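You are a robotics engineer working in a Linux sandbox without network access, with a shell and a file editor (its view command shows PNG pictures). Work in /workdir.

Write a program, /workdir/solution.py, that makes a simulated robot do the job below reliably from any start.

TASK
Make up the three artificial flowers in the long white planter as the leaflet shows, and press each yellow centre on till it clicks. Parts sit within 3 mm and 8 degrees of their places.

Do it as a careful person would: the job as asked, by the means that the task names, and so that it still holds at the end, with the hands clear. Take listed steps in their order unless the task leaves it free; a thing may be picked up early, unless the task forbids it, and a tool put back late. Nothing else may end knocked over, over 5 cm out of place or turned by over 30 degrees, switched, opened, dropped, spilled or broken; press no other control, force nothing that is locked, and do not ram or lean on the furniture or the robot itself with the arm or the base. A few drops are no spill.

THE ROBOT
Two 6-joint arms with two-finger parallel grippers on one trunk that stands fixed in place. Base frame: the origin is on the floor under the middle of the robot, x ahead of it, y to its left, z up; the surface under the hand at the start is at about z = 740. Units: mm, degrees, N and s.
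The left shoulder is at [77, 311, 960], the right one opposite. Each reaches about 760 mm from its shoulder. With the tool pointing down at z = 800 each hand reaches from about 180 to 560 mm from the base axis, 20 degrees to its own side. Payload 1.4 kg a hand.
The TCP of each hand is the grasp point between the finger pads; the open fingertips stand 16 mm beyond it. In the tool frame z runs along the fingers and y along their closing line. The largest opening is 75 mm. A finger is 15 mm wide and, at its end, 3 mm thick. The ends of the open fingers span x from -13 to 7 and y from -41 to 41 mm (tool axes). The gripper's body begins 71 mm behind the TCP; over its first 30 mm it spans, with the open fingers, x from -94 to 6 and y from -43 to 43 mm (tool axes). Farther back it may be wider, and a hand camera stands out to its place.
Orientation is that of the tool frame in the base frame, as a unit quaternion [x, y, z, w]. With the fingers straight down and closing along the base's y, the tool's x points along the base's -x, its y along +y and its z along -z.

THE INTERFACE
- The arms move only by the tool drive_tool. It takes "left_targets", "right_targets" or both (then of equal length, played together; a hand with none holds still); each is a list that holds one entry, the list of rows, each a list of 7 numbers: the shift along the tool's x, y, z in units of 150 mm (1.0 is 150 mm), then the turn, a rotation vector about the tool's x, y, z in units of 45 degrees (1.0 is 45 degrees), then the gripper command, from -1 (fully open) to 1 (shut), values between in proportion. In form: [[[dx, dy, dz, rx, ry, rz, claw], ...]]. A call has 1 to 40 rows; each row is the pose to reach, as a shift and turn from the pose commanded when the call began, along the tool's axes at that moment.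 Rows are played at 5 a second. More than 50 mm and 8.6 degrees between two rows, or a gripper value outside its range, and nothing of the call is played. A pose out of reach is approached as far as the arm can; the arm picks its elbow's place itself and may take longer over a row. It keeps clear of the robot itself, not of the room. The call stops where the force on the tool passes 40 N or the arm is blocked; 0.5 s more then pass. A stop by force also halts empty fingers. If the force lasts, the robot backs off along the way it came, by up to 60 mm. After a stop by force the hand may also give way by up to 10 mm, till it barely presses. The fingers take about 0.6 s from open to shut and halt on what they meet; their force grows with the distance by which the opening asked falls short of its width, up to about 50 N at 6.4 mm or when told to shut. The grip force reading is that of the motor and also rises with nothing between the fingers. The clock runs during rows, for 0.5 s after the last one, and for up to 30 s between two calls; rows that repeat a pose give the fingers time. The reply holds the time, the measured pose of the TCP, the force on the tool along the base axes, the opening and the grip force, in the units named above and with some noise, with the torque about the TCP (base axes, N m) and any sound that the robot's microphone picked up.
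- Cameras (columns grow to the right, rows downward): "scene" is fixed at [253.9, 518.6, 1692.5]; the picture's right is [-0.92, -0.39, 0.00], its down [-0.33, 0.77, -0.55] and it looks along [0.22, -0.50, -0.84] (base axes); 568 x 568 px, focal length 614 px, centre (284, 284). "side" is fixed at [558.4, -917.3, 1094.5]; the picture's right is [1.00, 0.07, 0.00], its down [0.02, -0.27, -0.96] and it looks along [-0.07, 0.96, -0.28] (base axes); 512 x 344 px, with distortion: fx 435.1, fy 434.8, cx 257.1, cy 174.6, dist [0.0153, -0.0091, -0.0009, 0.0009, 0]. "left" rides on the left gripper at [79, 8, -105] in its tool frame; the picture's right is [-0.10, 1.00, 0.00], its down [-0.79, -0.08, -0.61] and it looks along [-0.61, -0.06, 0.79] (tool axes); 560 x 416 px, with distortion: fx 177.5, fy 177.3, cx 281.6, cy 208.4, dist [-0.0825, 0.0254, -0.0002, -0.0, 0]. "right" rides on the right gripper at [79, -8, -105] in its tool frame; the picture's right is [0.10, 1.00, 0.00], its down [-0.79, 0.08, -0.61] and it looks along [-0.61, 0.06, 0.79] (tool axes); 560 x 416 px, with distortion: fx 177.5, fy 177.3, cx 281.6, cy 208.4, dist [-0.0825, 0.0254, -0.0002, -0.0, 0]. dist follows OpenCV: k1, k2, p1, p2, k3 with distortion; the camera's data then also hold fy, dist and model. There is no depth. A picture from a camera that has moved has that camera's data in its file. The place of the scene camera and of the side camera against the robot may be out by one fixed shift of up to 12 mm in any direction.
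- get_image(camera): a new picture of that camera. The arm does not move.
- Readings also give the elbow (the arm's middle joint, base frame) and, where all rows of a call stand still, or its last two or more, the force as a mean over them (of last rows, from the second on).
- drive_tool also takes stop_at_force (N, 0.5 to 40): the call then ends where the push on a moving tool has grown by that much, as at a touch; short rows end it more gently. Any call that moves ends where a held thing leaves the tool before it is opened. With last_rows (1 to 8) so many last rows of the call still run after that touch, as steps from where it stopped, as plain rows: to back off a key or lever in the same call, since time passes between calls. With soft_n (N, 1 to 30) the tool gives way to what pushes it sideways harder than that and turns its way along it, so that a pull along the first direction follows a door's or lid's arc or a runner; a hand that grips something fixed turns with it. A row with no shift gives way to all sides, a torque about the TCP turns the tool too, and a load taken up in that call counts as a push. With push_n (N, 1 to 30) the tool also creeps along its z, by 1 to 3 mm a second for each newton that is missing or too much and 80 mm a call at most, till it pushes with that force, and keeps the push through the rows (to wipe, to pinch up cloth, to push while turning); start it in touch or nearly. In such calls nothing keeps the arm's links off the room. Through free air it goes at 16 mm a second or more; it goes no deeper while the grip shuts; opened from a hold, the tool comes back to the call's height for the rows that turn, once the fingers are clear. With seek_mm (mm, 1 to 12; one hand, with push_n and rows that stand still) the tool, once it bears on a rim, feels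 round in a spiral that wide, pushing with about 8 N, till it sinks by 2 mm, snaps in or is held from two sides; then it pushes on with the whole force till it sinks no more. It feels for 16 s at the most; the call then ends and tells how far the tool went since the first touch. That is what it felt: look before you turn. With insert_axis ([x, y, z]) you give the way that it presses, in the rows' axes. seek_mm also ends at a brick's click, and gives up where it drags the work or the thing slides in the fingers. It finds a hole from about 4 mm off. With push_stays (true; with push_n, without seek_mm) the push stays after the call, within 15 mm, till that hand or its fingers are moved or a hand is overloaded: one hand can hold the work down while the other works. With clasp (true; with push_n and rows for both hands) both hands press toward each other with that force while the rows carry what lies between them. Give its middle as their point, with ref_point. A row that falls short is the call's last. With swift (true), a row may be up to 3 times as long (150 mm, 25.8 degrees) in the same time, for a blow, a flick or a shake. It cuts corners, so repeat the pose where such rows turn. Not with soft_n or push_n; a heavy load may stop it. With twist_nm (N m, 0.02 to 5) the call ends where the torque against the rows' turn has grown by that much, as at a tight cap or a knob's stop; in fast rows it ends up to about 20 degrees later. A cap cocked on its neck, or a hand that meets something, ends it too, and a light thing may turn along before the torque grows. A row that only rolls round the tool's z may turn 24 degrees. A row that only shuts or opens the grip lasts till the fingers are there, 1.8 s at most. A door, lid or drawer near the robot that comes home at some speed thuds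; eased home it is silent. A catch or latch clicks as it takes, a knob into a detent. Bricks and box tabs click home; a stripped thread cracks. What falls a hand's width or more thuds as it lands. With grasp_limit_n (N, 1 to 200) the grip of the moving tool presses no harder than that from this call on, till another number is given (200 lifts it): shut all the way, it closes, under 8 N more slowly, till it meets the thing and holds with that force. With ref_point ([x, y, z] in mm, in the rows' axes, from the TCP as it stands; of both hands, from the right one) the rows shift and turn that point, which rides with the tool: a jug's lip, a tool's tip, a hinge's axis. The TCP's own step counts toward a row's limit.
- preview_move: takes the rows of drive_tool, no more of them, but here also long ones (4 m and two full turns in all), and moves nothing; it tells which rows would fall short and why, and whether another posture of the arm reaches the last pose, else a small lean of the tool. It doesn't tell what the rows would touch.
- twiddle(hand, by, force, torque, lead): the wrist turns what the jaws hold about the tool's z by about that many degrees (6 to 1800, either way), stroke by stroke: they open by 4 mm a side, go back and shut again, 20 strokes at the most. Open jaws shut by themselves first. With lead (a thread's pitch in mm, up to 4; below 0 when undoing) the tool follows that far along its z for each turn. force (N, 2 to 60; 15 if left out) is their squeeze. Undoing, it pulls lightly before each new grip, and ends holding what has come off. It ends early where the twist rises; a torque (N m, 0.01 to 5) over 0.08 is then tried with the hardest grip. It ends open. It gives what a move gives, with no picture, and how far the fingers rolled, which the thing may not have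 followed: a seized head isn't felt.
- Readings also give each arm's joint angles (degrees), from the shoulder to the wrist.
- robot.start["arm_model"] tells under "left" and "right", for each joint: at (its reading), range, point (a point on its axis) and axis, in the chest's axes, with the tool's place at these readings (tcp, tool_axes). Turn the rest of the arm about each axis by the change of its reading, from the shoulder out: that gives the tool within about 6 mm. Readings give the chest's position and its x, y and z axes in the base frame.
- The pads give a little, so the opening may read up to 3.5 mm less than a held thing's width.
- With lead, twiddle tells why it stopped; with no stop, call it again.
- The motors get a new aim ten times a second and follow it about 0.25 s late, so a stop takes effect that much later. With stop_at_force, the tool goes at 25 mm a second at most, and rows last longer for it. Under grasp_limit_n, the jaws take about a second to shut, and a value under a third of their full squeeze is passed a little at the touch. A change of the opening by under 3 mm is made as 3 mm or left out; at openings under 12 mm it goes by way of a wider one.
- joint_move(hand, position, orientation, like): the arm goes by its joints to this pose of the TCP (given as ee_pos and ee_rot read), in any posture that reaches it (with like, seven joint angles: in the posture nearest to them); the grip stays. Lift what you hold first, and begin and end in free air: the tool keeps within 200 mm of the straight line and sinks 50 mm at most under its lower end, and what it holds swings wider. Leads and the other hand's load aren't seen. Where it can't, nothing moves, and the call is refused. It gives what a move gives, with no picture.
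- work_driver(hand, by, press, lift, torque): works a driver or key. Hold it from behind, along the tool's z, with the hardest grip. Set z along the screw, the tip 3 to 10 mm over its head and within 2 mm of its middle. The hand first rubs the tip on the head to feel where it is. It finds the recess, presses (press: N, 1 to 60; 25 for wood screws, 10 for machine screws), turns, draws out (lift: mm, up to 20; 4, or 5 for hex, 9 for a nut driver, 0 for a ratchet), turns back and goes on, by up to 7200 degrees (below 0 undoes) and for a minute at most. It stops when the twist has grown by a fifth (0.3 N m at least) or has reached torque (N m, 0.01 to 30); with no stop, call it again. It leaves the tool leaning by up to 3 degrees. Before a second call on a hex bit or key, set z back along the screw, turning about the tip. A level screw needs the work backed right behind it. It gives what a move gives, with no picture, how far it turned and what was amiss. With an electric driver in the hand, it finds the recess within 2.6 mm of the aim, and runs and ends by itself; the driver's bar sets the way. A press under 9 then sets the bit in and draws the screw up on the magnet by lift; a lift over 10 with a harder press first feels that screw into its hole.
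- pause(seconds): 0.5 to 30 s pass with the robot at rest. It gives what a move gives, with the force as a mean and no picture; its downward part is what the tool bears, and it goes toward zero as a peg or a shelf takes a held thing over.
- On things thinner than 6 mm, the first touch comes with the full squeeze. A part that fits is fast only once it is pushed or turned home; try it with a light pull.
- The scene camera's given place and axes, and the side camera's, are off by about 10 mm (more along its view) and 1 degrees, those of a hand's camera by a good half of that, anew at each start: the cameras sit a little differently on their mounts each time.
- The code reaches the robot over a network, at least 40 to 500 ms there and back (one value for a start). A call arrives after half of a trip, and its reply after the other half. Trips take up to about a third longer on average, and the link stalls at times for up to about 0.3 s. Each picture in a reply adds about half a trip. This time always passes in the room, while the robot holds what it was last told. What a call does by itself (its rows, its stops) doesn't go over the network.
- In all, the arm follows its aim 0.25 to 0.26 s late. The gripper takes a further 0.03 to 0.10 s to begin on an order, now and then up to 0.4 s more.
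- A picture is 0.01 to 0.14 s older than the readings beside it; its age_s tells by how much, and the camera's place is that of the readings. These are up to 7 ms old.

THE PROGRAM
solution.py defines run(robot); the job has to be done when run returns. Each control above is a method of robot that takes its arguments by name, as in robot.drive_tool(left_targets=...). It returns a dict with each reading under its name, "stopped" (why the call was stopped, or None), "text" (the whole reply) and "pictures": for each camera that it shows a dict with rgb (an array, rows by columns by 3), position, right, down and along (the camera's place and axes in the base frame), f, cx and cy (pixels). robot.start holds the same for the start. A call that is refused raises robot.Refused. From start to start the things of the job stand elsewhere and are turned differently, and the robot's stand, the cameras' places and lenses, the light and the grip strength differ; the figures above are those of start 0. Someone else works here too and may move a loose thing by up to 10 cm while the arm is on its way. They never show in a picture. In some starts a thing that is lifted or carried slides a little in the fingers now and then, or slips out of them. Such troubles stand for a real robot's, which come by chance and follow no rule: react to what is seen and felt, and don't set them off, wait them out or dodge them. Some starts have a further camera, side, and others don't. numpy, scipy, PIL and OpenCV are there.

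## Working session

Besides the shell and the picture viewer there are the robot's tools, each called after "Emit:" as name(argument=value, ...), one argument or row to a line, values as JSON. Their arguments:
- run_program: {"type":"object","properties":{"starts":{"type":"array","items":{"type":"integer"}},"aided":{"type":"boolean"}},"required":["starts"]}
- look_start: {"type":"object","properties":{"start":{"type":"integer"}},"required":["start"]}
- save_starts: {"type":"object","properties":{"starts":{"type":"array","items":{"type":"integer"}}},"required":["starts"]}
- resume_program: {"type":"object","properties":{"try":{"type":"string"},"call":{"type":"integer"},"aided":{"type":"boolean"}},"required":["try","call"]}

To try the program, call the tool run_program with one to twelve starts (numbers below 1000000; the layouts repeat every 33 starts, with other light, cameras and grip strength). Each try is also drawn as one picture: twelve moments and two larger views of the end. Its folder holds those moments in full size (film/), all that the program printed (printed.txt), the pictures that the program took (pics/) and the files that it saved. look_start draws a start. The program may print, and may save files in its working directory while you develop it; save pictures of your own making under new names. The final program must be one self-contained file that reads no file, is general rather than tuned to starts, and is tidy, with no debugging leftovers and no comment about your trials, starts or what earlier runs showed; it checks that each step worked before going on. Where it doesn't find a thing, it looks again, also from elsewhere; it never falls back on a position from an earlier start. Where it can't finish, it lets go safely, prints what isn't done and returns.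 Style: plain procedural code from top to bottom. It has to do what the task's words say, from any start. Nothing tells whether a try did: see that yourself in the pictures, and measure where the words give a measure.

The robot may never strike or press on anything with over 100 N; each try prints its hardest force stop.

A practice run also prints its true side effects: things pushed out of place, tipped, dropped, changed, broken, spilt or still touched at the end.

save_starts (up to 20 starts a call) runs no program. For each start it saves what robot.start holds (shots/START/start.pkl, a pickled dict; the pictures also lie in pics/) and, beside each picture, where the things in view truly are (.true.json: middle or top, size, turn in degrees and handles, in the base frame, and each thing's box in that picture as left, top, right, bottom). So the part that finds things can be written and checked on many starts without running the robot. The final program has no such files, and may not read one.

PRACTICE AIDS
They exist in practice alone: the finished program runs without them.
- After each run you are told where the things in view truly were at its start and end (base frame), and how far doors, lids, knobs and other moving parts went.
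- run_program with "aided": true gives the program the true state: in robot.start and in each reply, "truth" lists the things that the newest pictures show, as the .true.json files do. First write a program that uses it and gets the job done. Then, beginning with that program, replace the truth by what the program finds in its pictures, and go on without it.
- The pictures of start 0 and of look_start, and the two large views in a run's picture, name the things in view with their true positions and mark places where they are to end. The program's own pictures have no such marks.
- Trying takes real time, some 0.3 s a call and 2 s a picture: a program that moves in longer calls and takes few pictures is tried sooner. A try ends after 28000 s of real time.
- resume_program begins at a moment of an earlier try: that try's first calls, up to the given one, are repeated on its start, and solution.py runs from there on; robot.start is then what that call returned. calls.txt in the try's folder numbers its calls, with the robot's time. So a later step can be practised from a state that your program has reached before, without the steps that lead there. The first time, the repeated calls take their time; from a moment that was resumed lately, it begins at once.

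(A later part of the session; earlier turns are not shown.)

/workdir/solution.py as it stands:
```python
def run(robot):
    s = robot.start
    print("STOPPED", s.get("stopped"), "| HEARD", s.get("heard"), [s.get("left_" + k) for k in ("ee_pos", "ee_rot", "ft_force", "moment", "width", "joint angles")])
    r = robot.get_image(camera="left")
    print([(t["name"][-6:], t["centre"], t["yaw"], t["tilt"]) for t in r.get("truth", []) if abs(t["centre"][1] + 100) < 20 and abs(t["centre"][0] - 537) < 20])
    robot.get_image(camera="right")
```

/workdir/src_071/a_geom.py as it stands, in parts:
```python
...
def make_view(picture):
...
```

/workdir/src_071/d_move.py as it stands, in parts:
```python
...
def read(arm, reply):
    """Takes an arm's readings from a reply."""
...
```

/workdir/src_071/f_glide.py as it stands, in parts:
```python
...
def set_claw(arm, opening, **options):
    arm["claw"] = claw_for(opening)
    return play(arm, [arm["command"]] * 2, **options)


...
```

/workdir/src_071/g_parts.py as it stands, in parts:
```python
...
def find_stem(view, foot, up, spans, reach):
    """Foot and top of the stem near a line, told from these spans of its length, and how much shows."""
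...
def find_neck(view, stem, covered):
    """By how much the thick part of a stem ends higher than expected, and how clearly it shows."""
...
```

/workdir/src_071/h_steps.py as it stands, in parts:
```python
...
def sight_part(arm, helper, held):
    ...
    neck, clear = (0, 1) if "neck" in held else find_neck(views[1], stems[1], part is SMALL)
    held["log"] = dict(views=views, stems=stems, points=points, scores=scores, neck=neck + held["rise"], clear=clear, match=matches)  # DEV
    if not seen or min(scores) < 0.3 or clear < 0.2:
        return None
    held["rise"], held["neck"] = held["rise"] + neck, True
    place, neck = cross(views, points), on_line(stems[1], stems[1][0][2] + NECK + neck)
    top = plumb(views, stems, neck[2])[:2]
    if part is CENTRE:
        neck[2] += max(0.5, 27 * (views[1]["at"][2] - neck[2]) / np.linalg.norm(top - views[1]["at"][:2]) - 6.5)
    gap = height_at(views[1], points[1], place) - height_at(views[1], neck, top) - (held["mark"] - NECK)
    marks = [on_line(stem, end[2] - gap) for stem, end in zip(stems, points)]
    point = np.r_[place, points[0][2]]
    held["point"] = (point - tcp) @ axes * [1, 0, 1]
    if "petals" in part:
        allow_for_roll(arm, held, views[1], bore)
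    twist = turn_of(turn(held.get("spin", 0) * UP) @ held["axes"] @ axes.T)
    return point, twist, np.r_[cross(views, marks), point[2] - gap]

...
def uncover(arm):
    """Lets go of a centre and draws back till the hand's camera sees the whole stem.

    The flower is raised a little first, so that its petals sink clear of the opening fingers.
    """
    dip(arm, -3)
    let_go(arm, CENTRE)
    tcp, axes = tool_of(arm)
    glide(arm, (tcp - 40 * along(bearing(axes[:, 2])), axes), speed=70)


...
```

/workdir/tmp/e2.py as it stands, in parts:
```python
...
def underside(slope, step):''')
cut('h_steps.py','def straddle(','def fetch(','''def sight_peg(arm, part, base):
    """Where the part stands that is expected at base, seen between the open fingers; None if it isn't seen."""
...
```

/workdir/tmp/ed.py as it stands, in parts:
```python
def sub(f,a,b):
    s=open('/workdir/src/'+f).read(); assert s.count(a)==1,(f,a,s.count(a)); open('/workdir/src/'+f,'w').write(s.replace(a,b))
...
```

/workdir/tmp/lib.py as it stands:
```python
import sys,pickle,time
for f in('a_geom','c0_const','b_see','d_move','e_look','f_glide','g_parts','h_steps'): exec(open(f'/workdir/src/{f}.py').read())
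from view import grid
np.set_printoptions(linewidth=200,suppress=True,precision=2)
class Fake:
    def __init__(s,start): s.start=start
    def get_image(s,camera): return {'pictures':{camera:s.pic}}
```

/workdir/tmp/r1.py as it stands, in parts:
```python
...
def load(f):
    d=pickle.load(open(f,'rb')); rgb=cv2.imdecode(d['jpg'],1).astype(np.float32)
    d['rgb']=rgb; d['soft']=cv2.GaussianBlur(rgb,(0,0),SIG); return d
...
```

Emit:
resume_program(
  try="071_start1076",
  call=600,
  aided=true,
)

```text
start 1076: the program ran to its end; ended at 751 s after 2 calls; force stops 0; side effects: fl heart2 is still touched; picture: runs/073_start1076/film.png
truly, at the start (base frame, mm): flower planter middle [546.0, -30.0, 770.0], turned -97.0 degrees; flower stem middle [628.0, 342.0, 819.0], turned 94.0 degrees; leaf collar middle [558.0, 337.0, 772.0], turned 4.0 degrees; large petal ring middle [569.0, -319.0, 756.0], turned 89.0 degrees; small petal ring middle [483.0, -389.0, 757.0], turned 89.0 degrees; flower stem middle [632.0, 272.0, 819.0], turned 94.0 degrees; leaf collar middle [563.0, 268.0, 772.0], turned 4.0 degrees; large petal ring middle [568.0, -389.0, 756.0], turned 89.0 degrees; small petal ring middle [484.0, -249.0, 757.0], turned 89.0 degrees; flower stem middle [637.0, 202.0, 819.0], turned 94.0 degrees; leaf collar middle [567.0, 198.0, 772.0], turned 4.0 degrees; large petal ring middle [569.0, -249.0, 756.0], turned 89.0 degrees; small petal ring middle [484.0, -319.0, 757.0], turned 89.0 degrees; flower centre middle [490.0, 333.0, 770.0], turned 94.0 degrees; flower centre middle [495.0, 264.0, 770.0], turned 94.0 degrees; flower centre middle [499.0, 194.0, 770.0], turned 94.0 degrees
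truly, at the end (base frame, mm): flower planter middle [546.0, -30.0, 770.0], turned -97.0 degrees; flower stem middle [555.0, 39.0, 829.0], turned 64.0 degrees; leaf collar middle [555.0, 39.0, 839.0], turned -7.0 degrees; large petal ring middle [554.0, 40.0, 887.0], turned 108.0 degrees; small petal ring middle [536.0, -99.0, 897.0], turned 142.0 degrees; flower stem middle [546.0, -31.0, 849.0], turned 65.0 degrees; leaf collar middle [546.0, -30.0, 859.0], turned -61.0 degrees; large petal ring middle [545.0, -30.0, 907.0], turned 108.0 degrees; small petal ring middle [545.0, -31.0, 917.0], turned 82.0 degrees; flower stem middle [537.0, -99.0, 829.0], turned 63.0 degrees; leaf collar middle [537.0, -99.0, 839.0], turned -6.0 degrees; large petal ring middle [536.0, -98.0, 887.0], turned 109.0 degrees; small petal ring middle [554.0, 39.0, 897.0], turned 142.0 degrees; flower centre middle [490.0, 332.0, 770.0], turned 93.0 degrees; flower centre middle [494.0, 263.0, 770.0], turned 93.0 degrees; flower centre middle [536.0, -99.0, 906.0], turned 51.0 degrees
STOPPED None | HEARD snap [[530.5, -93.1, 923.8], [0.285, 0.84, -0.186, 0.423], [3.6, -4.2, 5.7], [0.01, -0.05, 0.05], 10.9, [38.9, 41.9, 0.0, 75.5, 7.6, 87.0, 2.9]]
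[('l ring', [536.0, -99.0, 897.0], 142.0, 1), ('r stem', [537.0, -100.0, 829.0], 63.0, 1), ('collar', [537.0, -99.0, 839.0], -6.0, 1), ('l ring', [536.0, -98.0, 887.0], 109.0, 1), ('centre', [536.0, -99.0, 906.0], 51.0, 1)]
```

Emit:
resume_program(
  try="071_start1076",
  call=605,
  aided=true,
)

```text
start 1076: the program ran to its end; ended at 756 s after 2 calls; force stops 0; side effects: fl heart2 is still touched; picture: runs/074_start1076/film.png
truly, at the start (base frame, mm): flower planter middle [546.0, -30.0, 770.0], turned -97.0 degrees; flower stem middle [628.0, 342.0, 819.0], turned 94.0 degrees; leaf collar middle [558.0, 337.0, 772.0], turned 4.0 degrees; large petal ring middle [569.0, -319.0, 756.0], turned 89.0 degrees; small petal ring middle [483.0, -389.0, 757.0], turned 89.0 degrees; flower stem middle [632.0, 272.0, 819.0], turned 94.0 degrees; leaf collar middle [563.0, 268.0, 772.0], turned 4.0 degrees; large petal ring middle [568.0, -389.0, 756.0], turned 89.0 degrees; small petal ring middle [484.0, -249.0, 757.0], turned 89.0 degrees; flower stem middle [637.0, 202.0, 819.0], turned 94.0 degrees; leaf collar middle [567.0, 198.0, 772.0], turned 4.0 degrees; large petal ring middle [569.0, -249.0, 756.0], turned 89.0 degrees; small petal ring middle [484.0, -319.0, 757.0], turned 89.0 degrees; flower centre middle [490.0, 333.0, 770.0], turned 94.0 degrees; flower centre middle [495.0, 264.0, 770.0], turned 94.0 degrees; flower centre middle [499.0, 194.0, 770.0], turned 94.0 degrees
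truly, at the end (base frame, mm): flower planter middle [546.0, -30.0, 770.0], turned -97.0 degrees; flower stem middle [555.0, 39.0, 829.0], turned 64.0 degrees; leaf collar middle [555.0, 39.0, 839.0], turned -7.0 degrees; large petal ring middle [554.0, 40.0, 887.0], turned 108.0 degrees; small petal ring middle [536.0, -99.0, 898.0], turned 142.0 degrees; flower stem middle [546.0, -31.0, 849.0], turned 65.0 degrees; leaf collar middle [546.0, -30.0, 859.0], turned -61.0 degrees; large petal ring middle [545.0, -30.0, 907.0], turned 108.0 degrees; small petal ring middle [545.0, -31.0, 917.0], turned 82.0 degrees; flower stem middle [537.0, -99.0, 830.0], turned 63.0 degrees; leaf collar middle [537.0, -99.0, 839.0], turned -6.0 degrees; large petal ring middle [536.0, -98.0, 888.0], turned 109.0 degrees; small petal ring middle [554.0, 39.0, 897.0], turned 142.0 degrees; flower centre middle [490.0, 332.0, 770.0], turned 93.0 degrees; flower centre middle [494.0, 263.0, 770.0], turned 93.0 degrees; flower centre middle [537.0, -99.0, 906.0], turned 51.0 degrees
STOPPED None | HEARD None [[531.6, -93.6, 926.7], [0.283, 0.838, -0.187, 0.427], [0.4, -1.3, 0.7], [0.04, 0.0, 0.02], 11.1, [38.9, 41.7, 0.0, 75.4, 7.3, 87.1, 3.0]]
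[('l ring', [536.0, -99.0, 898.0], 142.0, 1), ('r stem', [537.0, -99.0, 830.0], 63.0, 0), ('collar', [537.0, -99.0, 839.0], -6.0, 0), ('l ring', [536.0, -99.0, 888.0], 109.0, 1), ('centre', [537.0, -99.0, 906.0], 51.0, 1)]
```

Emit:
resume_program(
  try="071_start1076",
  call=606,
  aided=true,
)

```text
start 1076: the program ran to its end; ended at 757 s after 2 calls; force stops 0; side effects: none; picture: runs/075_start1076/film.png
truly, at the start (base frame, mm): flower planter middle [546.0, -30.0, 770.0], turned -97.0 degrees; flower stem middle [628.0, 342.0, 819.0], turned 94.0 degrees; leaf collar middle [558.0, 337.0, 772.0], turned 4.0 degrees; large petal ring middle [569.0, -319.0, 756.0], turned 89.0 degrees; small petal ring middle [483.0, -389.0, 757.0], turned 89.0 degrees; flower stem middle [632.0, 272.0, 819.0], turned 94.0 degrees; leaf collar middle [563.0, 268.0, 772.0], turned 4.0 degrees; large petal ring middle [568.0, -389.0, 756.0], turned 89.0 degrees; small petal ring middle [484.0, -249.0, 757.0], turned 89.0 degrees; flower stem middle [637.0, 202.0, 819.0], turned 94.0 degrees; leaf collar middle [567.0, 198.0, 772.0], turned 4.0 degrees; large petal ring middle [569.0, -249.0, 756.0], turned 89.0 degrees; small petal ring middle [484.0, -319.0, 757.0], turned 89.0 degrees; flower centre middle [490.0, 333.0, 770.0], turned 94.0 degrees; flower centre middle [495.0, 264.0, 770.0], turned 94.0 degrees; flower centre middle [499.0, 194.0, 770.0], turned 94.0 degrees
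truly, at the end (base frame, mm): flower planter middle [546.0, -30.0, 770.0], turned -97.0 degrees; flower stem middle [555.0, 39.0, 829.0], turned 64.0 degrees; leaf collar middle [555.0, 39.0, 839.0], turned -7.0 degrees; large petal ring middle [554.0, 40.0, 887.0], turned 108.0 degrees; small petal ring middle [537.0, -100.0, 897.0], turned 159.0 degrees; flower stem middle [546.0, -31.0, 849.0], turned 65.0 degrees; leaf collar middle [546.0, -30.0, 859.0], turned -61.0 degrees; large petal ring middle [545.0, -30.0, 907.0], turned 108.0 degrees; small petal ring middle [545.0, -31.0, 917.0], turned 82.0 degrees; flower stem middle [537.0, -100.0, 829.0], turned 62.0 degrees; leaf collar middle [537.0, -100.0, 839.0], turned -6.0 degrees; large petal ring middle [537.0, -99.0, 887.0], turned 115.0 degrees; small petal ring middle [554.0, 39.0, 897.0], turned 142.0 degrees; flower centre middle [490.0, 332.0, 770.0], turned 93.0 degrees; flower centre middle [494.0, 263.0, 770.0], turned 93.0 degrees; flower centre middle [537.0, -100.0, 906.0], turned 51.0 degrees
STOPPED None | HEARD None [[531.6, -93.7, 926.7], [0.284, 0.838, -0.188, 0.427], [0.2, -1.0, 0.8], [0.04, 0.04, 0.03], 15.0, [38.9, 41.7, 0.0, 75.4, 7.3, 87.1, 3.0]]
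[('l ring', [537.0, -100.0, 897.0], 159.0, 0), ('r stem', [537.0, -100.0, 829.0], 62.0, 0), ('collar', [537.0, -100.0, 839.0], -6.0, 0), ('l ring', [537.0, -99.0, 887.0], 115.0, 0), ('centre', [537.0, -100.0, 906.0], 51.0, 0)]
```

```bash
cd /workdir; a() { echo $1:$(ls runs/$1/pics | grep $2.png | tail -1 | cut -d_ -f1); }; python tmp/pc.py 4 24 537 -99 912 $(a 072_start1076 left) $(a 073_start1076 left) $(a 074_start1076 left) $(a 075_start1076 left) $(a 072_start1076 right) $(a 073_start1076 right) $(a 074_start1076 right) $(a 075_start1076 right); python -c "
from PIL import Image
im=Image.open('/workdir/tmp/v.png'); im.resize((im.width*4//3,im.height*4//3),Image.LANCZOS).save('/workdir/tmp/v.png')"; python - <<'E'
import json
for t in json.load(open('/workdir/shots/1025/pics/000_scene.true.json'))['things']:
    if 'centre' in t['name'] or 'small' in t['name']: print(t)
E
```

```text
{'name': 'small petal ring', 'centre': [472.0, -400.0, 757.0], 'size': [42.0, 39.0, 19.0], 'yaw': 96.0, 'tilt': 0, 'foot_top_z': [748.0, 767.0], 'box': [177, 440, 206, 466]}
{'name': 'small petal ring', 'centre': [458.0, -261.0, 757.0], 'size': [42.0, 39.0, 19.0], 'yaw': 96.0, 'tilt': 0, 'foot_top_z': [748.0, 767.0], 'box': [223, 366, 249, 388]}
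{'name': 'small petal ring', 'centre': [465.0, -330.0, 757.0], 'size': [42.0, 39.0, 19.0], 'yaw': 96.0, 'tilt': 0, 'foot_top_z': [748.0, 767.0], 'box': [201, 402, 228, 426]}
{'name': 'flower centre', 'centre': [480.0, 328.0, 770.0], 'size': [12.0, 12.0, 17.0], 'yaw': 113.0, 'tilt': 0, 'foot_top_z': [762.0, 779.0], 'box': [397, 161, 404, 170]}
{'name': 'flower centre', 'centre': [508.0, 263.0, 770.0], 'size': [12.0, 12.0, 17.0], 'yaw': 113.0, 'tilt': 0, 'foot_top_z': [762.0, 779.0], 'box': [396, 185, 403, 194]}
{'name': 'flower centre', 'centre': [535.0, 199.0, 770.0], 'size': [12.0, 12.0, 17.0], 'yaw': 113.0, 'tilt': 0, 'foot_top_z': [762.0, 779.0], 'box': [395, 209, 402, 219]}
```

View /workdir/tmp/v.png

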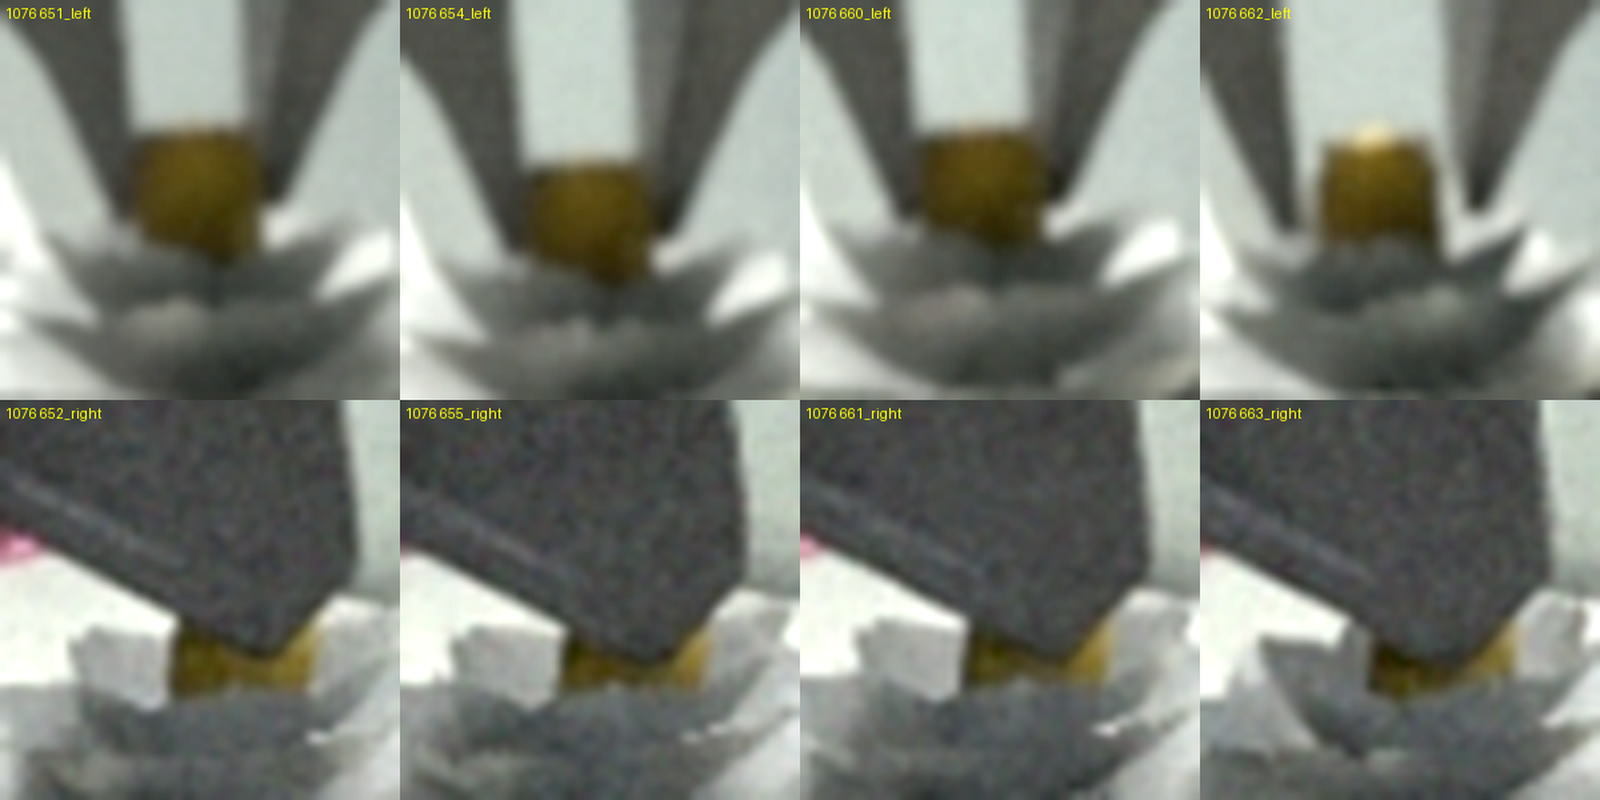

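```bash
cd /workdir; cat > tmp/probe.py <<'E'
import numpy as np
from scipy.spatial.transform import Rotation
def show(robot, tag, r):
    t = robot.get_image(camera="left").get("truth", [])
    print(tag, r["left_ee_pos"], r["left_width"], r["left_grip_force"], r["left_joint angles"][1], [(x["name"][:5], *map(int, x["centre"]), int(x["yaw"])) for x in t if abs(x["centre"][1] + 100) < 20 and abs(x["centre"][0] - 537) < 20 and ("ring" in x["name"] or "stem" in x["name"])])
def claw(w): return 1 - w / 37.5
def rows(robot, ws, up=0.0):
    R = Rotation.from_quat(robot.start["left_ee_rot"]).as_matrix()
    d = np.array([0, 0, up]) @ R / 150
    return robot.drive_tool(left_targets=[[[*map(float, d), 0, 0, 0, claw(w)] for w in ws]])
E
cat tmp/probe.py - > solution.py <<'E'
def run(robot):
    for w in (7, 10, 13, 16, 19, 22):
        show(robot, w, rows(robot, [w, w]))
E
```

```text
(no output)
```

Emit:
resume_program(
  try="071_start1076",
  call=605,
  aided=true,
)

```text
start 1076: the program ran to its end; ended at 763 s after 12 calls; force stops 0; side effects: fl inner0 is still touched; picture: runs/076_start1076/film.png
truly, at the start (base frame, mm): flower planter middle [546.0, -30.0, 770.0], turned -97.0 degrees; flower stem middle [628.0, 342.0, 819.0], turned 94.0 degrees; leaf collar middle [558.0, 337.0, 772.0], turned 4.0 degrees; large petal ring middle [569.0, -319.0, 756.0], turned 89.0 degrees; small petal ring middle [483.0, -389.0, 757.0], turned 89.0 degrees; flower stem middle [632.0, 272.0, 819.0], turned 94.0 degrees; leaf collar middle [563.0, 268.0, 772.0], turned 4.0 degrees; large petal ring middle [568.0, -389.0, 756.0], turned 89.0 degrees; small petal ring middle [484.0, -249.0, 757.0], turned 89.0 degrees; flower stem middle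 [637.0, 202.0, 819.0], turned 94.0 degrees; leaf collar middle [567.0, 198.0, 772.0], turned 4.0 degrees; large petal ring middle [569.0, -249.0, 756.0], turned 89.0 degrees; small petal ring middle [484.0, -319.0, 757.0], turned 89.0 degrees; flower centre middle [490.0, 333.0, 770.0], turned 94.0 degrees; flower centre middle [495.0, 264.0, 770.0], turned 94.0 degrees; flower centre middle [499.0, 194.0, 770.0], turned 94.0 degrees
truly, at the end (base frame, mm): flower planter middle [546.0, -30.0, 770.0], turned -97.0 degrees; flower stem middle [555.0, 39.0, 829.0], turned 64.0 degrees; leaf collar middle [555.0, 39.0, 839.0], turned -7.0 degrees; large petal ring middle [554.0, 40.0, 887.0], turned 108.0 degrees; small petal ring middle [537.0, -98.0, 897.0], turned 141.0 degrees; flower stem middle [546.0, -31.0, 849.0], turned 65.0 degrees; leaf collar middle [546.0, -30.0, 859.0], turned -61.0 degrees; large petal ring middle [545.0, -30.0, 907.0], turned 108.0 degrees; small petal ring middle [545.0, -31.0, 917.0], turned 82.0 degrees; flower stem middle [537.0, -99.0, 830.0], turned 63.0 degrees; leaf collar middle [537.0, -99.0, 839.0], turned -6.0 degrees; large petal ring middle [536.0, -98.0, 887.0], turned 109.0 degrees; small petal ring middle [554.0, 39.0, 897.0], turned 142.0 degrees; flower centre middle [490.0, 332.0, 770.0], turned 93.0 degrees; flower centre middle [494.0, 263.0, 770.0], turned 93.0 degrees; flower centre middle [537.0, -99.0, 906.0], turned 51.0 degrees
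7 [531.5, -93.8, 926.7] 11.1 60.5 41.7 [('small', 536, -99, 898, 142), ('flowe', 537, -99, 830, 63), ('large', 536, -98, 888, 109)]
10 [531.5, -93.7, 926.7] 11.4 14.7 41.7 [('small', 536, -99, 898, 142), ('flowe', 537, -99, 830, 63), ('large', 536, -98, 888, 109)]
13 [531.8, -94.0, 927.2] 13.5 0.0 41.7 [('small', 537, -99, 897, 142), ('flowe', 537, -100, 829, 63), ('large', 536, -99, 887, 109)]
16 [531.8, -94.0, 927.1] 16.5 0.0 41.7 [('small', 537, -99, 897, 142), ('flowe', 537, -100, 829, 63), ('large', 536, -99, 887, 109)]
19 [531.8, -93.9, 927.1] 19.5 0.1 41.7 [('small', 537, -99, 897, 142), ('flowe', 537, -100, 829, 63), ('large', 536, -99, 887, 109)]
22 [532.0, -94.0, 927.3] 22.5 0.0 41.7 [('small', 537, -98, 897, 141), ('flowe', 537, -99, 830, 63), ('large', 536, -98, 887, 109)]
```

```bash
cd /workdir; cat tmp/probe.py - > solution.py <<'E'
def run(robot):
    for w in (8.4, 11.7, 15):
        r = robot.drive_tool(left_targets=[[[0, 0, 0, 0, 0, 0, claw(w)]] * 2])
        print(r["t"])
        show(robot, w, r)
E
python - <<'E'
import glob,re,collections
C=collections.defaultdict(collections.Counter)
for f in sorted(glob.glob('runs/0[456]*/out.txt')):
    for blk in open(f).read().split('===== ')[1:]:
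        tag=blk[:2]; L=blk.split('\n')
        if not any(l.startswith('END') for l in L): continue
        i=[j for j,l in enumerate(L) if l.startswith('  THREAD')]
        if not i: continue
        for l in L[i[-1]:]:
            m=re.match(r'  claw (\S+) \S+ \((.*?) y(-?\d+) t\d+\).* -> \((.*?) y(-?\d+) t',l)
            if m:
                d=(int(m.group(5))-int(m.group(3))+90)%180-90; C[tag[0]][abs(d)]+=1; break
for k,c in C.items(): print(k,sorted(c.items()))
E
```

```text
s [(0, 70), (1, 40), (2, 25), (3, 15), (4, 10), (5, 5), (6, 3), (8, 2), (9, 1)]
C [(0, 162), (1, 5)]
L [(0, 127), (1, 11)]
S [(0, 120), (1, 17)]
Y [(0, 139), (1, 3), (2, 1)]
```

Emit:
resume_program(
  try="071_start1076",
  call=605,
  aided=true,
)

```text
start 1076: the program ran to its end; ended at 760 s after 6 calls; force stops 0; side effects: none; picture: runs/077_start1076/film.png
truly, at the start (base frame, mm): flower planter middle [546.0, -30.0, 770.0], turned -97.0 degrees; flower stem middle [628.0, 342.0, 819.0], turned 94.0 degrees; leaf collar middle [558.0, 337.0, 772.0], turned 4.0 degrees; large petal ring middle [569.0, -319.0, 756.0], turned 89.0 degrees; small petal ring middle [483.0, -389.0, 757.0], turned 89.0 degrees; flower stem middle [632.0, 272.0, 819.0], turned 94.0 degrees; leaf collar middle [563.0, 268.0, 772.0], turned 4.0 degrees; large petal ring middle [568.0, -389.0, 756.0], turned 89.0 degrees; small petal ring middle [484.0, -249.0, 757.0], turned 89.0 degrees; flower stem middle [637.0, 202.0, 819.0], turned 94.0 degrees; leaf collar middle [567.0, 198.0, 772.0], turned 4.0 degrees; large petal ring middle [569.0, -249.0, 756.0], turned 89.0 degrees; small petal ring middle [484.0, -319.0, 757.0], turned 89.0 degrees; flower centre middle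 [490.0, 333.0, 770.0], turned 94.0 degrees; flower centre middle [495.0, 264.0, 770.0], turned 94.0 degrees; flower centre middle [499.0, 194.0, 770.0], turned 94.0 degrees
truly, at the end (base frame, mm): flower planter middle [546.0, -30.0, 770.0], turned -97.0 degrees; flower stem middle [555.0, 39.0, 829.0], turned 64.0 degrees; leaf collar middle [555.0, 39.0, 839.0], turned -7.0 degrees; large petal ring middle [554.0, 40.0, 887.0], turned 108.0 degrees; small petal ring middle [537.0, -99.0, 897.0], turned 142.0 degrees; flower stem middle [546.0, -31.0, 849.0], turned 65.0 degrees; leaf collar middle [546.0, -30.0, 859.0], turned -61.0 degrees; large petal ring middle [545.0, -30.0, 907.0], turned 108.0 degrees; small petal ring middle [545.0, -31.0, 917.0], turned 82.0 degrees; flower stem middle [537.0, -100.0, 829.0], turned 63.0 degrees; leaf collar middle [537.0, -99.0, 839.0], turned -6.0 degrees; large petal ring middle [537.0, -99.0, 887.0], turned 109.0 degrees; small petal ring middle [554.0, 39.0, 897.0], turned 142.0 degrees; flower centre middle [490.0, 332.0, 770.0], turned 93.0 degrees; flower centre middle [494.0, 263.0, 770.0], turned 93.0 degrees; flower centre middle [537.0, -100.0, 906.0], turned 51.0 degrees
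756.8
8.4 [531.6, -93.7, 926.7] 11.2 32.1 41.7 [('small', 536, -99, 898, 142), ('flowe', 537, -99, 830, 63), ('large', 536, -98, 888, 109)]
758.4
11.7 [532.1, -94.1, 927.3] 11.3 16.4 41.7 [('small', 537, -99, 897, 142), ('flowe', 537, -100, 829, 63), ('large', 536, -99, 887, 109)]
759.5
15 [532.1, -94.0, 927.2] 15.3 0.1 41.7 [('small', 537, -99, 897, 142), ('flowe', 537, -100, 829, 63), ('large', 537, -99, 887, 109)]
```

```bash
cd /workdir; cat tmp/probe.py - > solution.py <<'E'
def go(robot, w, n=2):
    return robot.drive_tool(left_targets=[[[0, 0, 0, 0, 0, 0, claw(w)]] * n])
def run(robot):
    for trial in range(12):
        if trial:
            go(robot, 0); r = go(robot, 0, 3)
            show(robot, "   shut", r)
        for w in ((15,) if trial % 2 else (8.4, 11.7, 15)):
            r = go(robot, w)
        show(robot, "sudden" if trial % 2 else "gentle", r)
E
```

```text
(no output)
```

Emit:
resume_program(
  try="071_start1076",
  call=605,
  aided=true,
)

```text
start 1076: the program ran to its end; ended at 813 s after 69 calls; force stops 0; side effects: fl heart2 is still touched; picture: runs/078_start1076/film.png
truly, at the start (base frame, mm): flower planter middle [546.0, -30.0, 770.0], turned -97.0 degrees; flower stem middle [628.0, 342.0, 819.0], turned 94.0 degrees; leaf collar middle [558.0, 337.0, 772.0], turned 4.0 degrees; large petal ring middle [569.0, -319.0, 756.0], turned 89.0 degrees; small petal ring middle [483.0, -389.0, 757.0], turned 89.0 degrees; flower stem middle [632.0, 272.0, 819.0], turned 94.0 degrees; leaf collar middle [563.0, 268.0, 772.0], turned 4.0 degrees; large petal ring middle [568.0, -389.0, 756.0], turned 89.0 degrees; small petal ring middle [484.0, -249.0, 757.0], turned 89.0 degrees; flower stem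 middle [637.0, 202.0, 819.0], turned 94.0 degrees; leaf collar middle [567.0, 198.0, 772.0], turned 4.0 degrees; large petal ring middle [569.0, -249.0, 756.0], turned 89.0 degrees; small petal ring middle [484.0, -319.0, 757.0], turned 89.0 degrees; flower centre middle [490.0, 333.0, 770.0], turned 94.0 degrees; flower centre middle [495.0, 264.0, 770.0], turned 94.0 degrees; flower centre middle [499.0, 194.0, 770.0], turned 94.0 degrees
truly, at the end (base frame, mm): flower planter middle [546.0, -30.0, 770.0], turned -97.0 degrees; flower stem middle [555.0, 39.0, 829.0], turned 64.0 degrees; leaf collar middle [555.0, 39.0, 839.0], turned -7.0 degrees; large petal ring middle [554.0, 39.0, 887.0], turned 108.0 degrees; small petal ring middle [538.0, -100.0, 897.0], turned 144.0 degrees; flower stem middle [546.0, -31.0, 849.0], turned 65.0 degrees; leaf collar middle [546.0, -30.0, 859.0], turned -61.0 degrees; large petal ring middle [545.0, -30.0, 907.0], turned 108.0 degrees; small petal ring middle [545.0, -31.0, 917.0], turned 82.0 degrees; flower stem middle [537.0, -100.0, 829.0], turned 63.0 degrees; leaf collar middle [537.0, -100.0, 839.0], turned -5.0 degrees; large petal ring middle [537.0, -99.0, 887.0], turned 110.0 degrees; small petal ring middle [554.0, 39.0, 897.0], turned 142.0 degrees; flower centre middle [490.0, 332.0, 770.0], turned 93.0 degrees; flower centre middle [494.0, 263.0, 770.0], turned 93.0 degrees; flower centre middle [538.0, -100.0, 906.0], turned 51.0 degrees
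, -99, 887, 109)]
   shut [532.1, -93.5, 927.3] 10.7 60.3 41.7 [('small', 537, -99, 897, 142), ('flowe', 537, -100, 829, 63), ('large', 537, -99, 887, 109)]
sudden [531.7, -93.8, 927.3] 14.7 0.0 41.7 [('small', 537, -99, 897, 142), ('flowe', 537, -100, 829, 63), ('large', 537, -99, 887, 109)]
   shut [531.9, -93.5, 927.3] 10.7 60.2 41.7 [('small', 537, -99, 897, 143), ('flowe', 537, -99, 829, 63), ('large', 537, -98, 887, 110)]
gentle [531.7, -93.8, 927.3] 14.8 0.1 41.7 [('small', 537, -99, 897, 143), ('flowe', 537, -100, 829, 63), ('large', 537, -98, 887, 110)]
   shut [532.0, -93.4, 927.4] 10.7 59.8 41.6 [('small', 537, -99, 897, 143), ('flowe', 537, -99, 829, 63), ('large', 537, -98, 887, 110)]
sudden [532.0, -93.4, 927.3] 14.7 0.0 41.7 [('small', 537, -99, 897, 143), ('flowe', 537, -100, 829, 63), ('large', 537, -98, 887, 110)]
   shut [531.7, -93.8, 927.3] 10.7 59.8 41.6 [('small', 537, -99, 897, 143), ('flowe', 537, -99, 829, 63), ('large', 537, -98, 887, 110)]
gentle [531.7, -93.8, 927.4] 15.3 0.0 41.6 [('small', 537, -100, 897, 143), ('flowe', 537, -100, 829, 63), ('large', 537, -99, 887, 110)]
   shut [531.9, -93.5, 927.4] 10.7 60.4 41.6 [('small', 538, -99, 897, 143), ('flowe', 537, -99, 830, 63), ('large', 537, -98, 887, 110)]
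sudden [531.7, -93.8, 927.4] 14.7 0.1 41.6 [('small', 537, -99, 897, 143), ('flowe', 537, -100, 829, 63), ('large', 537, -99, 887, 110)]
   shut [531.9, -93.5, 927.4] 10.7 60.1 41.6 [('small', 538, -99, 897, 143), ('flowe', 537, -99, 829, 63), ('large', 538, -98, 887, 110)]
gentle [531.7, -93.8, 927.4] 15.3 0.0 41.6 [('small', 537, -100, 897, 143), ('flowe', 537, -100, 829, 63), ('large', 537, -99, 887, 110)]
   shut [532.0, -93.5, 927.5] 10.7 60.2 41.6 [('small', 538, -99, 897, 143), ('flowe', 537, -99, 829, 63), ('large', 538, -98, 887, 110)]
sudden [531.8, -93.7, 927.6] 14.7 0.1 41.6 [('small', 537, -100, 897, 143), ('flowe', 537, -100, 829, 63), ('large', 537, -99, 887, 110)]
   shut [532.1, -93.4, 927.6] 10.7 60.4 41.6 [('small', 538, -99, 897, 143), ('flowe', 537, -99, 830, 63), ('large', 538, -98, 887, 110)]
gentle [531.9, -93.7, 927.8] 15.2 0.0 41.6 [('small', 537, -100, 897, 143), ('flowe', 537, -100, 829, 63), ('large', 537, -99, 887, 110)]
   shut [532.4, -93.4, 928.0] 10.7 60.3 41.6 [('small', 538, -99, 897, 144), ('flowe', 537, -100, 830, 63), ('large', 538, -98, 887, 110)]
sudden [532.2, -93.7, 928.1] 14.7 0.1 41.6 [('small', 538, -100, 897, 144), ('flowe', 537, -100, 829, 63), ('large', 537, -99, 887, 110)]
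```

```bash
cd /workdir/tmp; python - <<'E'
from ed import *
sub('h_steps.py','''    The flower is raised a little first, so that its petals sink clear of the opening fingers.
    """
    dip(arm, -3)
''','''    The squeeze is eased off in steps, since a jolt would spin the loose rings.
    """
    for opening in (8.4, 11.7):
        set_claw(arm, opening)
''')
E
cd ..; sed -n 691,919p runs/071_start1087/calls.txt | awk '{d=$2-p; p=$2; if (substr($4,1,1)=="g") printf "g "; else printf "%s:%.1f ", $1,d}'; echo; ls runs/071_start1087/pics | grep png | sed 's/.png//' | awk -F_ '$1>=745' | tr '\n' ' ' | sed 's/_left/L/g; s/_right/R/g'; for s in 1031 1025 1067 1072 1080 1084 1064 1087 1056 1059 1076 1070; do echo -n "$s:$(( $(wc -l < runs/071_start$s/calls.txt) - $(grep joint_move runs/071_start$s/calls.txt | tail -1 | cut -d' ' -f1) )) "; done
```

```text
691:906.6 692:2.4 g 694:3.3 g 696:2.5 697:1.9 g 699:1.1 g 701:1.1 g 703:1.4 704:1.2 705:1.9 g 707:4.9 g 709:3.7 g g 712:2.1 713:0.8 714:1.1 g g 717:1.3 g g 720:1.3 g g 723:1.2 g g 726:1.3 g g 729:1.3 g g 732:1.3 g g 735:1.2 g g 738:2.9 739:1.2 740:0.8 741:2.1 742:1.2 743:0.8 g g 746:1.3 g g 749:2.7 750:1.2 751:0.9 752:1.9 753:1.2 754:0.9 g g 757:1.3 g g 760:2.4 761:1.3 762:0.8 763:1.8 764:1.3 765:0.8 g g 768:1.3 g g 771:1.3 g g 774:2.7 775:1.3 776:0.9 777:1.8 778:1.2 779:0.9 g g 782:1.2 g g 785:1.2 g g 788:1.2 g g 791:2.4 792:1.3 793:0.9 794:1.8 795:1.3 796:0.8 g g 799:1.2 g g 802:1.3 g g 805:1.2 g g 808:1.4 g g 811:2.5 812:1.3 813:0.8 814:1.9 815:1.2 816:0.8 g g 819:1.3 g g 822:1.3 g g 825:2.7 826:1.2 827:0.8 828:1.9 829:1.3 830:0.9 g g 833:1.3 g g 836:1.3 g g 839:1.3 g g 842:1.3 g g 845:2.5 846:1.2 847:0.9 848:1.9 849:1.2 850:0.9 851:2.0 852:4.1 853:2.5 g 855:2.7 g 857:3.6 g 859:3.7 g g 862:2.1 g g 865:1.2 g g 868:1.2 g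 g 871:1.2 g g 874:1.3 g g 877:1.3 g g 880:1.3 g g 883:1.2 g g 886:1.3 g g 889:1.3 g g 892:2.9 893:0.9 894:1.4 895:1.4 896:1.5 897:1.5 898:1.2 899:1.1 g g 902:2.1 g g 905:2.0 g g 908:1.6 909:0.9 910:1.2 911:1.9 912:2.2 g g 915:2.6 916:3.5 g 918:2.0 919:3.0 
748L 750L 753L 756L 758L 762R 764L 766L 767R 771L 772R 774L 775R 777L 778R 780L 781R 783L 784R 786L 787R 789L 790R 792L 793R 800L 801R 803L 804R 812L 813R 815L 816R 823L 824R 826L 827R 829L 830R 837L 838R 840L 841R 843L 844R 846L 847R 854L 855R 857L 858R 860L 861R 863L 864R 866L 867R 875L 876R 878L 879R 881L 882R 889L 890R 892L 893R 895L 896R 898L 899R 901L 902R 912R 914R 916L 918L 919R 921L 922R 924L 925R 928L 929R 931L 932R 934L 935R 937L 938R 940L 941R 943L 944R 946L 947R 949L 950R 959L 960R 962L 963R 965L 966R 972L 973R 976R 1031:53 1025:65 1067:59 1072:50 1080:64 1084:54 1064:62 1087:228 1056:52 1059:66 1076:54 1070:46 
```

```bash
cd /workdir; python tmp/pc.py 6 60 555 -40 900 071_start1087:792 793 815 816 901 902 918 919 949 950 959 960
```

```text
(no output)
```

View /workdir/tmp/v.png

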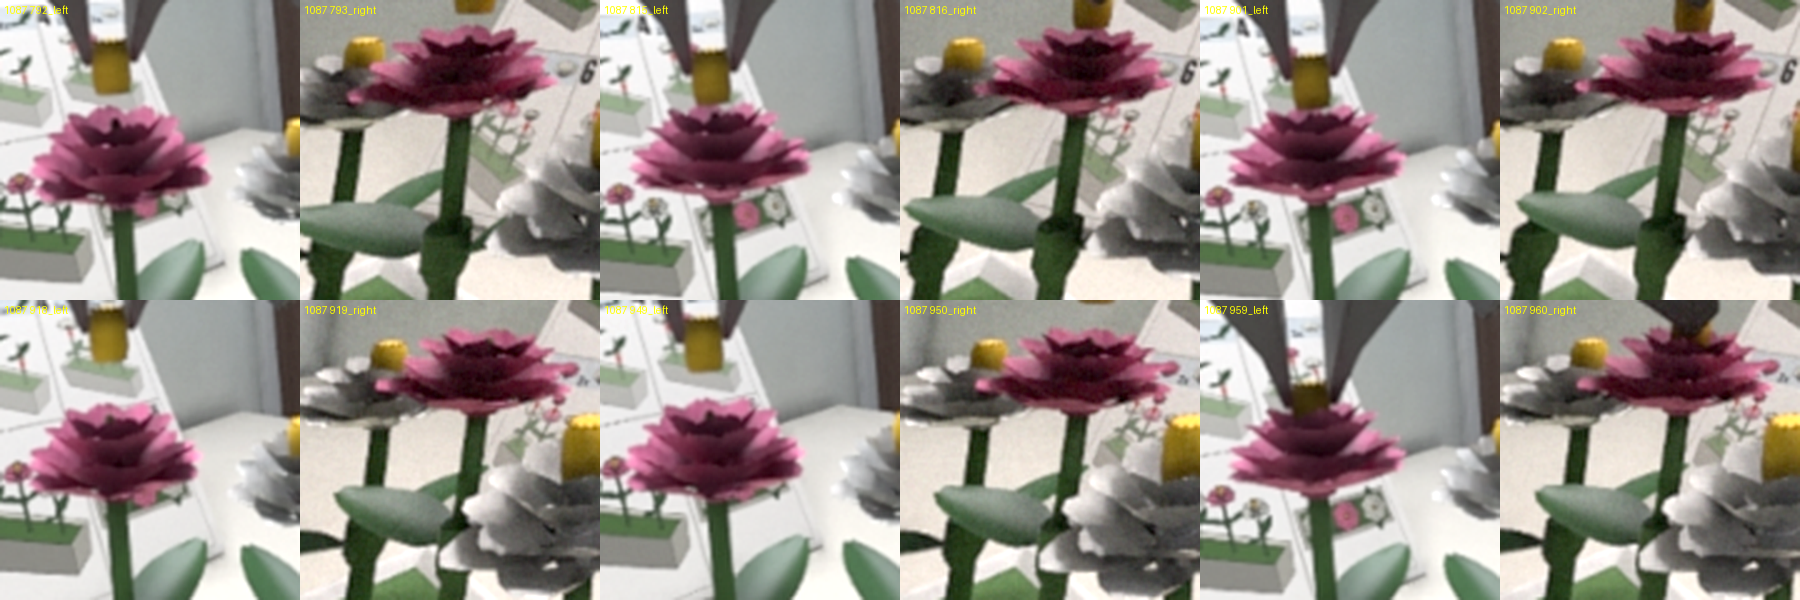

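```bash
cd /workdir; python - <<'E'
import glob,re,collections
C=collections.defaultdict(collections.Counter); S=collections.defaultdict(list)
for f in sorted(glob.glob('runs/0[456]*/out.txt')):
    for blk in open(f).read().split('===== ')[1:]:
        tag=blk[:2]; n=0
        for l in blk.split('\n'):
            if l.startswith('  aligned'): n+=1
            if l.startswith('  THREAD'):
                ok=l.split()[2]!='None'; C[tag[0]][(n,ok)]+=1
                if n>2: print(f[5:-8],tag,n,ok)
                if ok: S[tag if tag[0]=='Y' else tag[0]].append(float(l.split()[2]))
                n=0
for k,c in C.items(): print(k,sorted(c.items()))
import numpy as np
for k,v in S.items(): print(k,np.percentile(v,[0,5,25,50,75,95,100]).round(1))
E
cd tmp; cat > t_neck.py <<'E'
from lib import *
import json
from PIL import Image
def load(run,n,h):
    j=json.load(open(f'../runs/{run}/pics/{n}_{h}.json')); j['rgb']=np.asarray(Image.open(f'../runs/{run}/pics/{n}_{h}.png').convert('RGB')); return make_view(j)
for n in (767,793,919):
    v=load('071_start1087',n,'right')
    best=None
    for rise in (0,5,10,15):
        st,sc=find_stem(v,np.array([555,-40,773.5+rise]),UP,[(20,70),(102,121)],14)
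        print(n,rise,round(sc,2),[round(float(x),2) for x in find_neck(v,st,False)], round(rise+find_neck(v,st,False)[0],1))
E
python t_neck.py
```

```text
060_start1021 Y2 8 False
060_start1021 Y2 5 True
s [((1, False), 1), ((1, True), 171)]
C [((1, True), 333), ((2, True), 1)]
L [((1, True), 138)]
S [((1, True), 136), ((2, True), 1)]
Y [((1, True), 144), ((5, True), 1), ((8, False), 1)]
s [ 4.2  7.4  8.3  9.4 10.5 13.2 15.6]
C [-4.9 -0.6  1.3  7.  11.1 13.9 17.7]
L [ 9.6 10.8 11.6 12.5 13.7 15.3 18. ]
S [ 5.   5.6  6.6  7.5  8.6 10.6 12.3]
Y0 [4.6 5.8 6.3 6.7 7.2 7.6 7.9]
Y2 [6.1 6.5 7.2 7.5 7.7 8.5 8.6]
Y1 [4.2 4.6 5.1 5.6 6.  6.8 7.3]
767 0 0.93 [10.62, 0.58] 10.6
767 5 0.94 [6.3, 0.42] 11.3
767 10 0.95 [1.39, 0.38] 11.4
767 15 0.97 [-8.29, 0.34] 6.7
793 0 0.92 [10.58, 0.67] 10.6
793 5 0.93 [6.26, 0.5] 11.3
793 10 0.93 [1.33, 0.45] 11.3
793 15 0.96 [-3.62, 0.4] 11.4
919 0 0.79 [7.29, 0.03] 7.3
919 5 0.89 [6.85, 0.42] 11.9
919 10 0.96 [1.86, 0.33] 11.9
919 15 0.99 [-7.46, 0.29] 7.5
```

```bash
cd /workdir; python - <<'E'
import glob,re,collections
import numpy as np
R=collections.defaultdict(list)
for f in sorted(glob.glob('runs/0[3456]*/out.txt')):
    if int(f[5:8])<38: continue
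    for blk in open(f).read().split('===== ')[1:]:
        tag=blk[:2]
        if tag[0]!='Y': continue
        L=blk.split('\n')
        for i,l in enumerate(L):
            if l.startswith('  aligned') and 'None' not in l:
                h=float(l.split()[1]); m=re.match(r'  dip (\S+) \[\s*(\S+)\s+(\S+)\s+(\S+?)\s*\] \((\S+) (\S+) (\S+) ',L[i+1])
                if m:
                    z=int(m.group(7))-20*(tag=='Y1'); R[tag,z].append((round(-float(m.group(4))-h,1),f[5:-8]))
for k in sorted(R): 
    v=sorted(R[k]); print(k,len(v),[x[0] for x in v[:4]],'..',[x[0] for x in v[-4:]], v[0][1])
E
```

```text
('Y0', 907) 58 [5.8, 5.9, 6.0, 6.1] .. [7.6, 7.9, 7.9, 8.2] 044_start189
('Y0', 908) 1 [6.7] .. [6.7] 044_start187
('Y0', 909) 2 [5.4, 5.8] .. [5.4, 5.8] 044_start180
('Y0', 910) 1 [4.6] .. [4.6] 041_start174
('Y1', 907) 62 [4.2, 4.3, 4.5, 4.6] .. [6.8, 6.8, 6.9, 7.3] 050_start197
('Y2', 907) 53 [6.4, 6.7, 6.7, 6.8] .. [8.5, 8.6, 8.7, 8.9] 060_start1018
('Y2', 908) 6 [6.4, 6.9, 7.2, 7.2] .. [7.2, 7.2, 7.4, 7.5] 050_start197
('Y2', 909) 1 [6.1] .. [6.1] 044_start180
('Y2', 913) 12 [1.1, 1.2, 1.4, 1.7] .. [2.0, 2.0, 2.1, 2.1] 060_start1021
```

```bash
cd /workdir/tmp; python - <<'E'
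from ed import *
sub('h_steps.py','''        neck[2] += max(0.5, 27 * (views[1]["at"][2] - neck[2]) / np.linalg.norm(top - views[1]["at"][:2]) - 6.5)
''','''        slope = (views[1]["at"][2] - neck[2]) / np.linalg.norm(top - views[1]["at"][:2])
        neck[2] += max(0.5, 27 * slope - (5.0 if k == 1 else 6.5))      # the petals hide the stem's neck
''')
E
cd ..; ./fin.sh && cp solution.py tmp/final_079.py && rm -rf src_079 && cp -r src src_079; diff tmp/final_071.py solution.py
```

```text
1019c1019,1020
<         neck[2] += max(0.5, 27 * (views[1]["at"][2] - neck[2]) / np.linalg.norm(top - views[1]["at"][:2]) - 6.5)
---
>         slope = (views[1]["at"][2] - neck[2]) / np.linalg.norm(top - views[1]["at"][:2])
>         neck[2] += max(0.5, 27 * slope - (5.0 if k == 1 else 6.5))      # the petals hide the stem's neck
1266c1267
<     The flower is raised a little first, so that its petals sink clear of the opening fingers.
---
>     The squeeze is eased off in steps, since a jolt would spin the loose rings.
1268c1269,1270
<     dip(arm, -3)
---
>     for opening in (8.4, 11.7):
>         set_claw(arm, opening)
```

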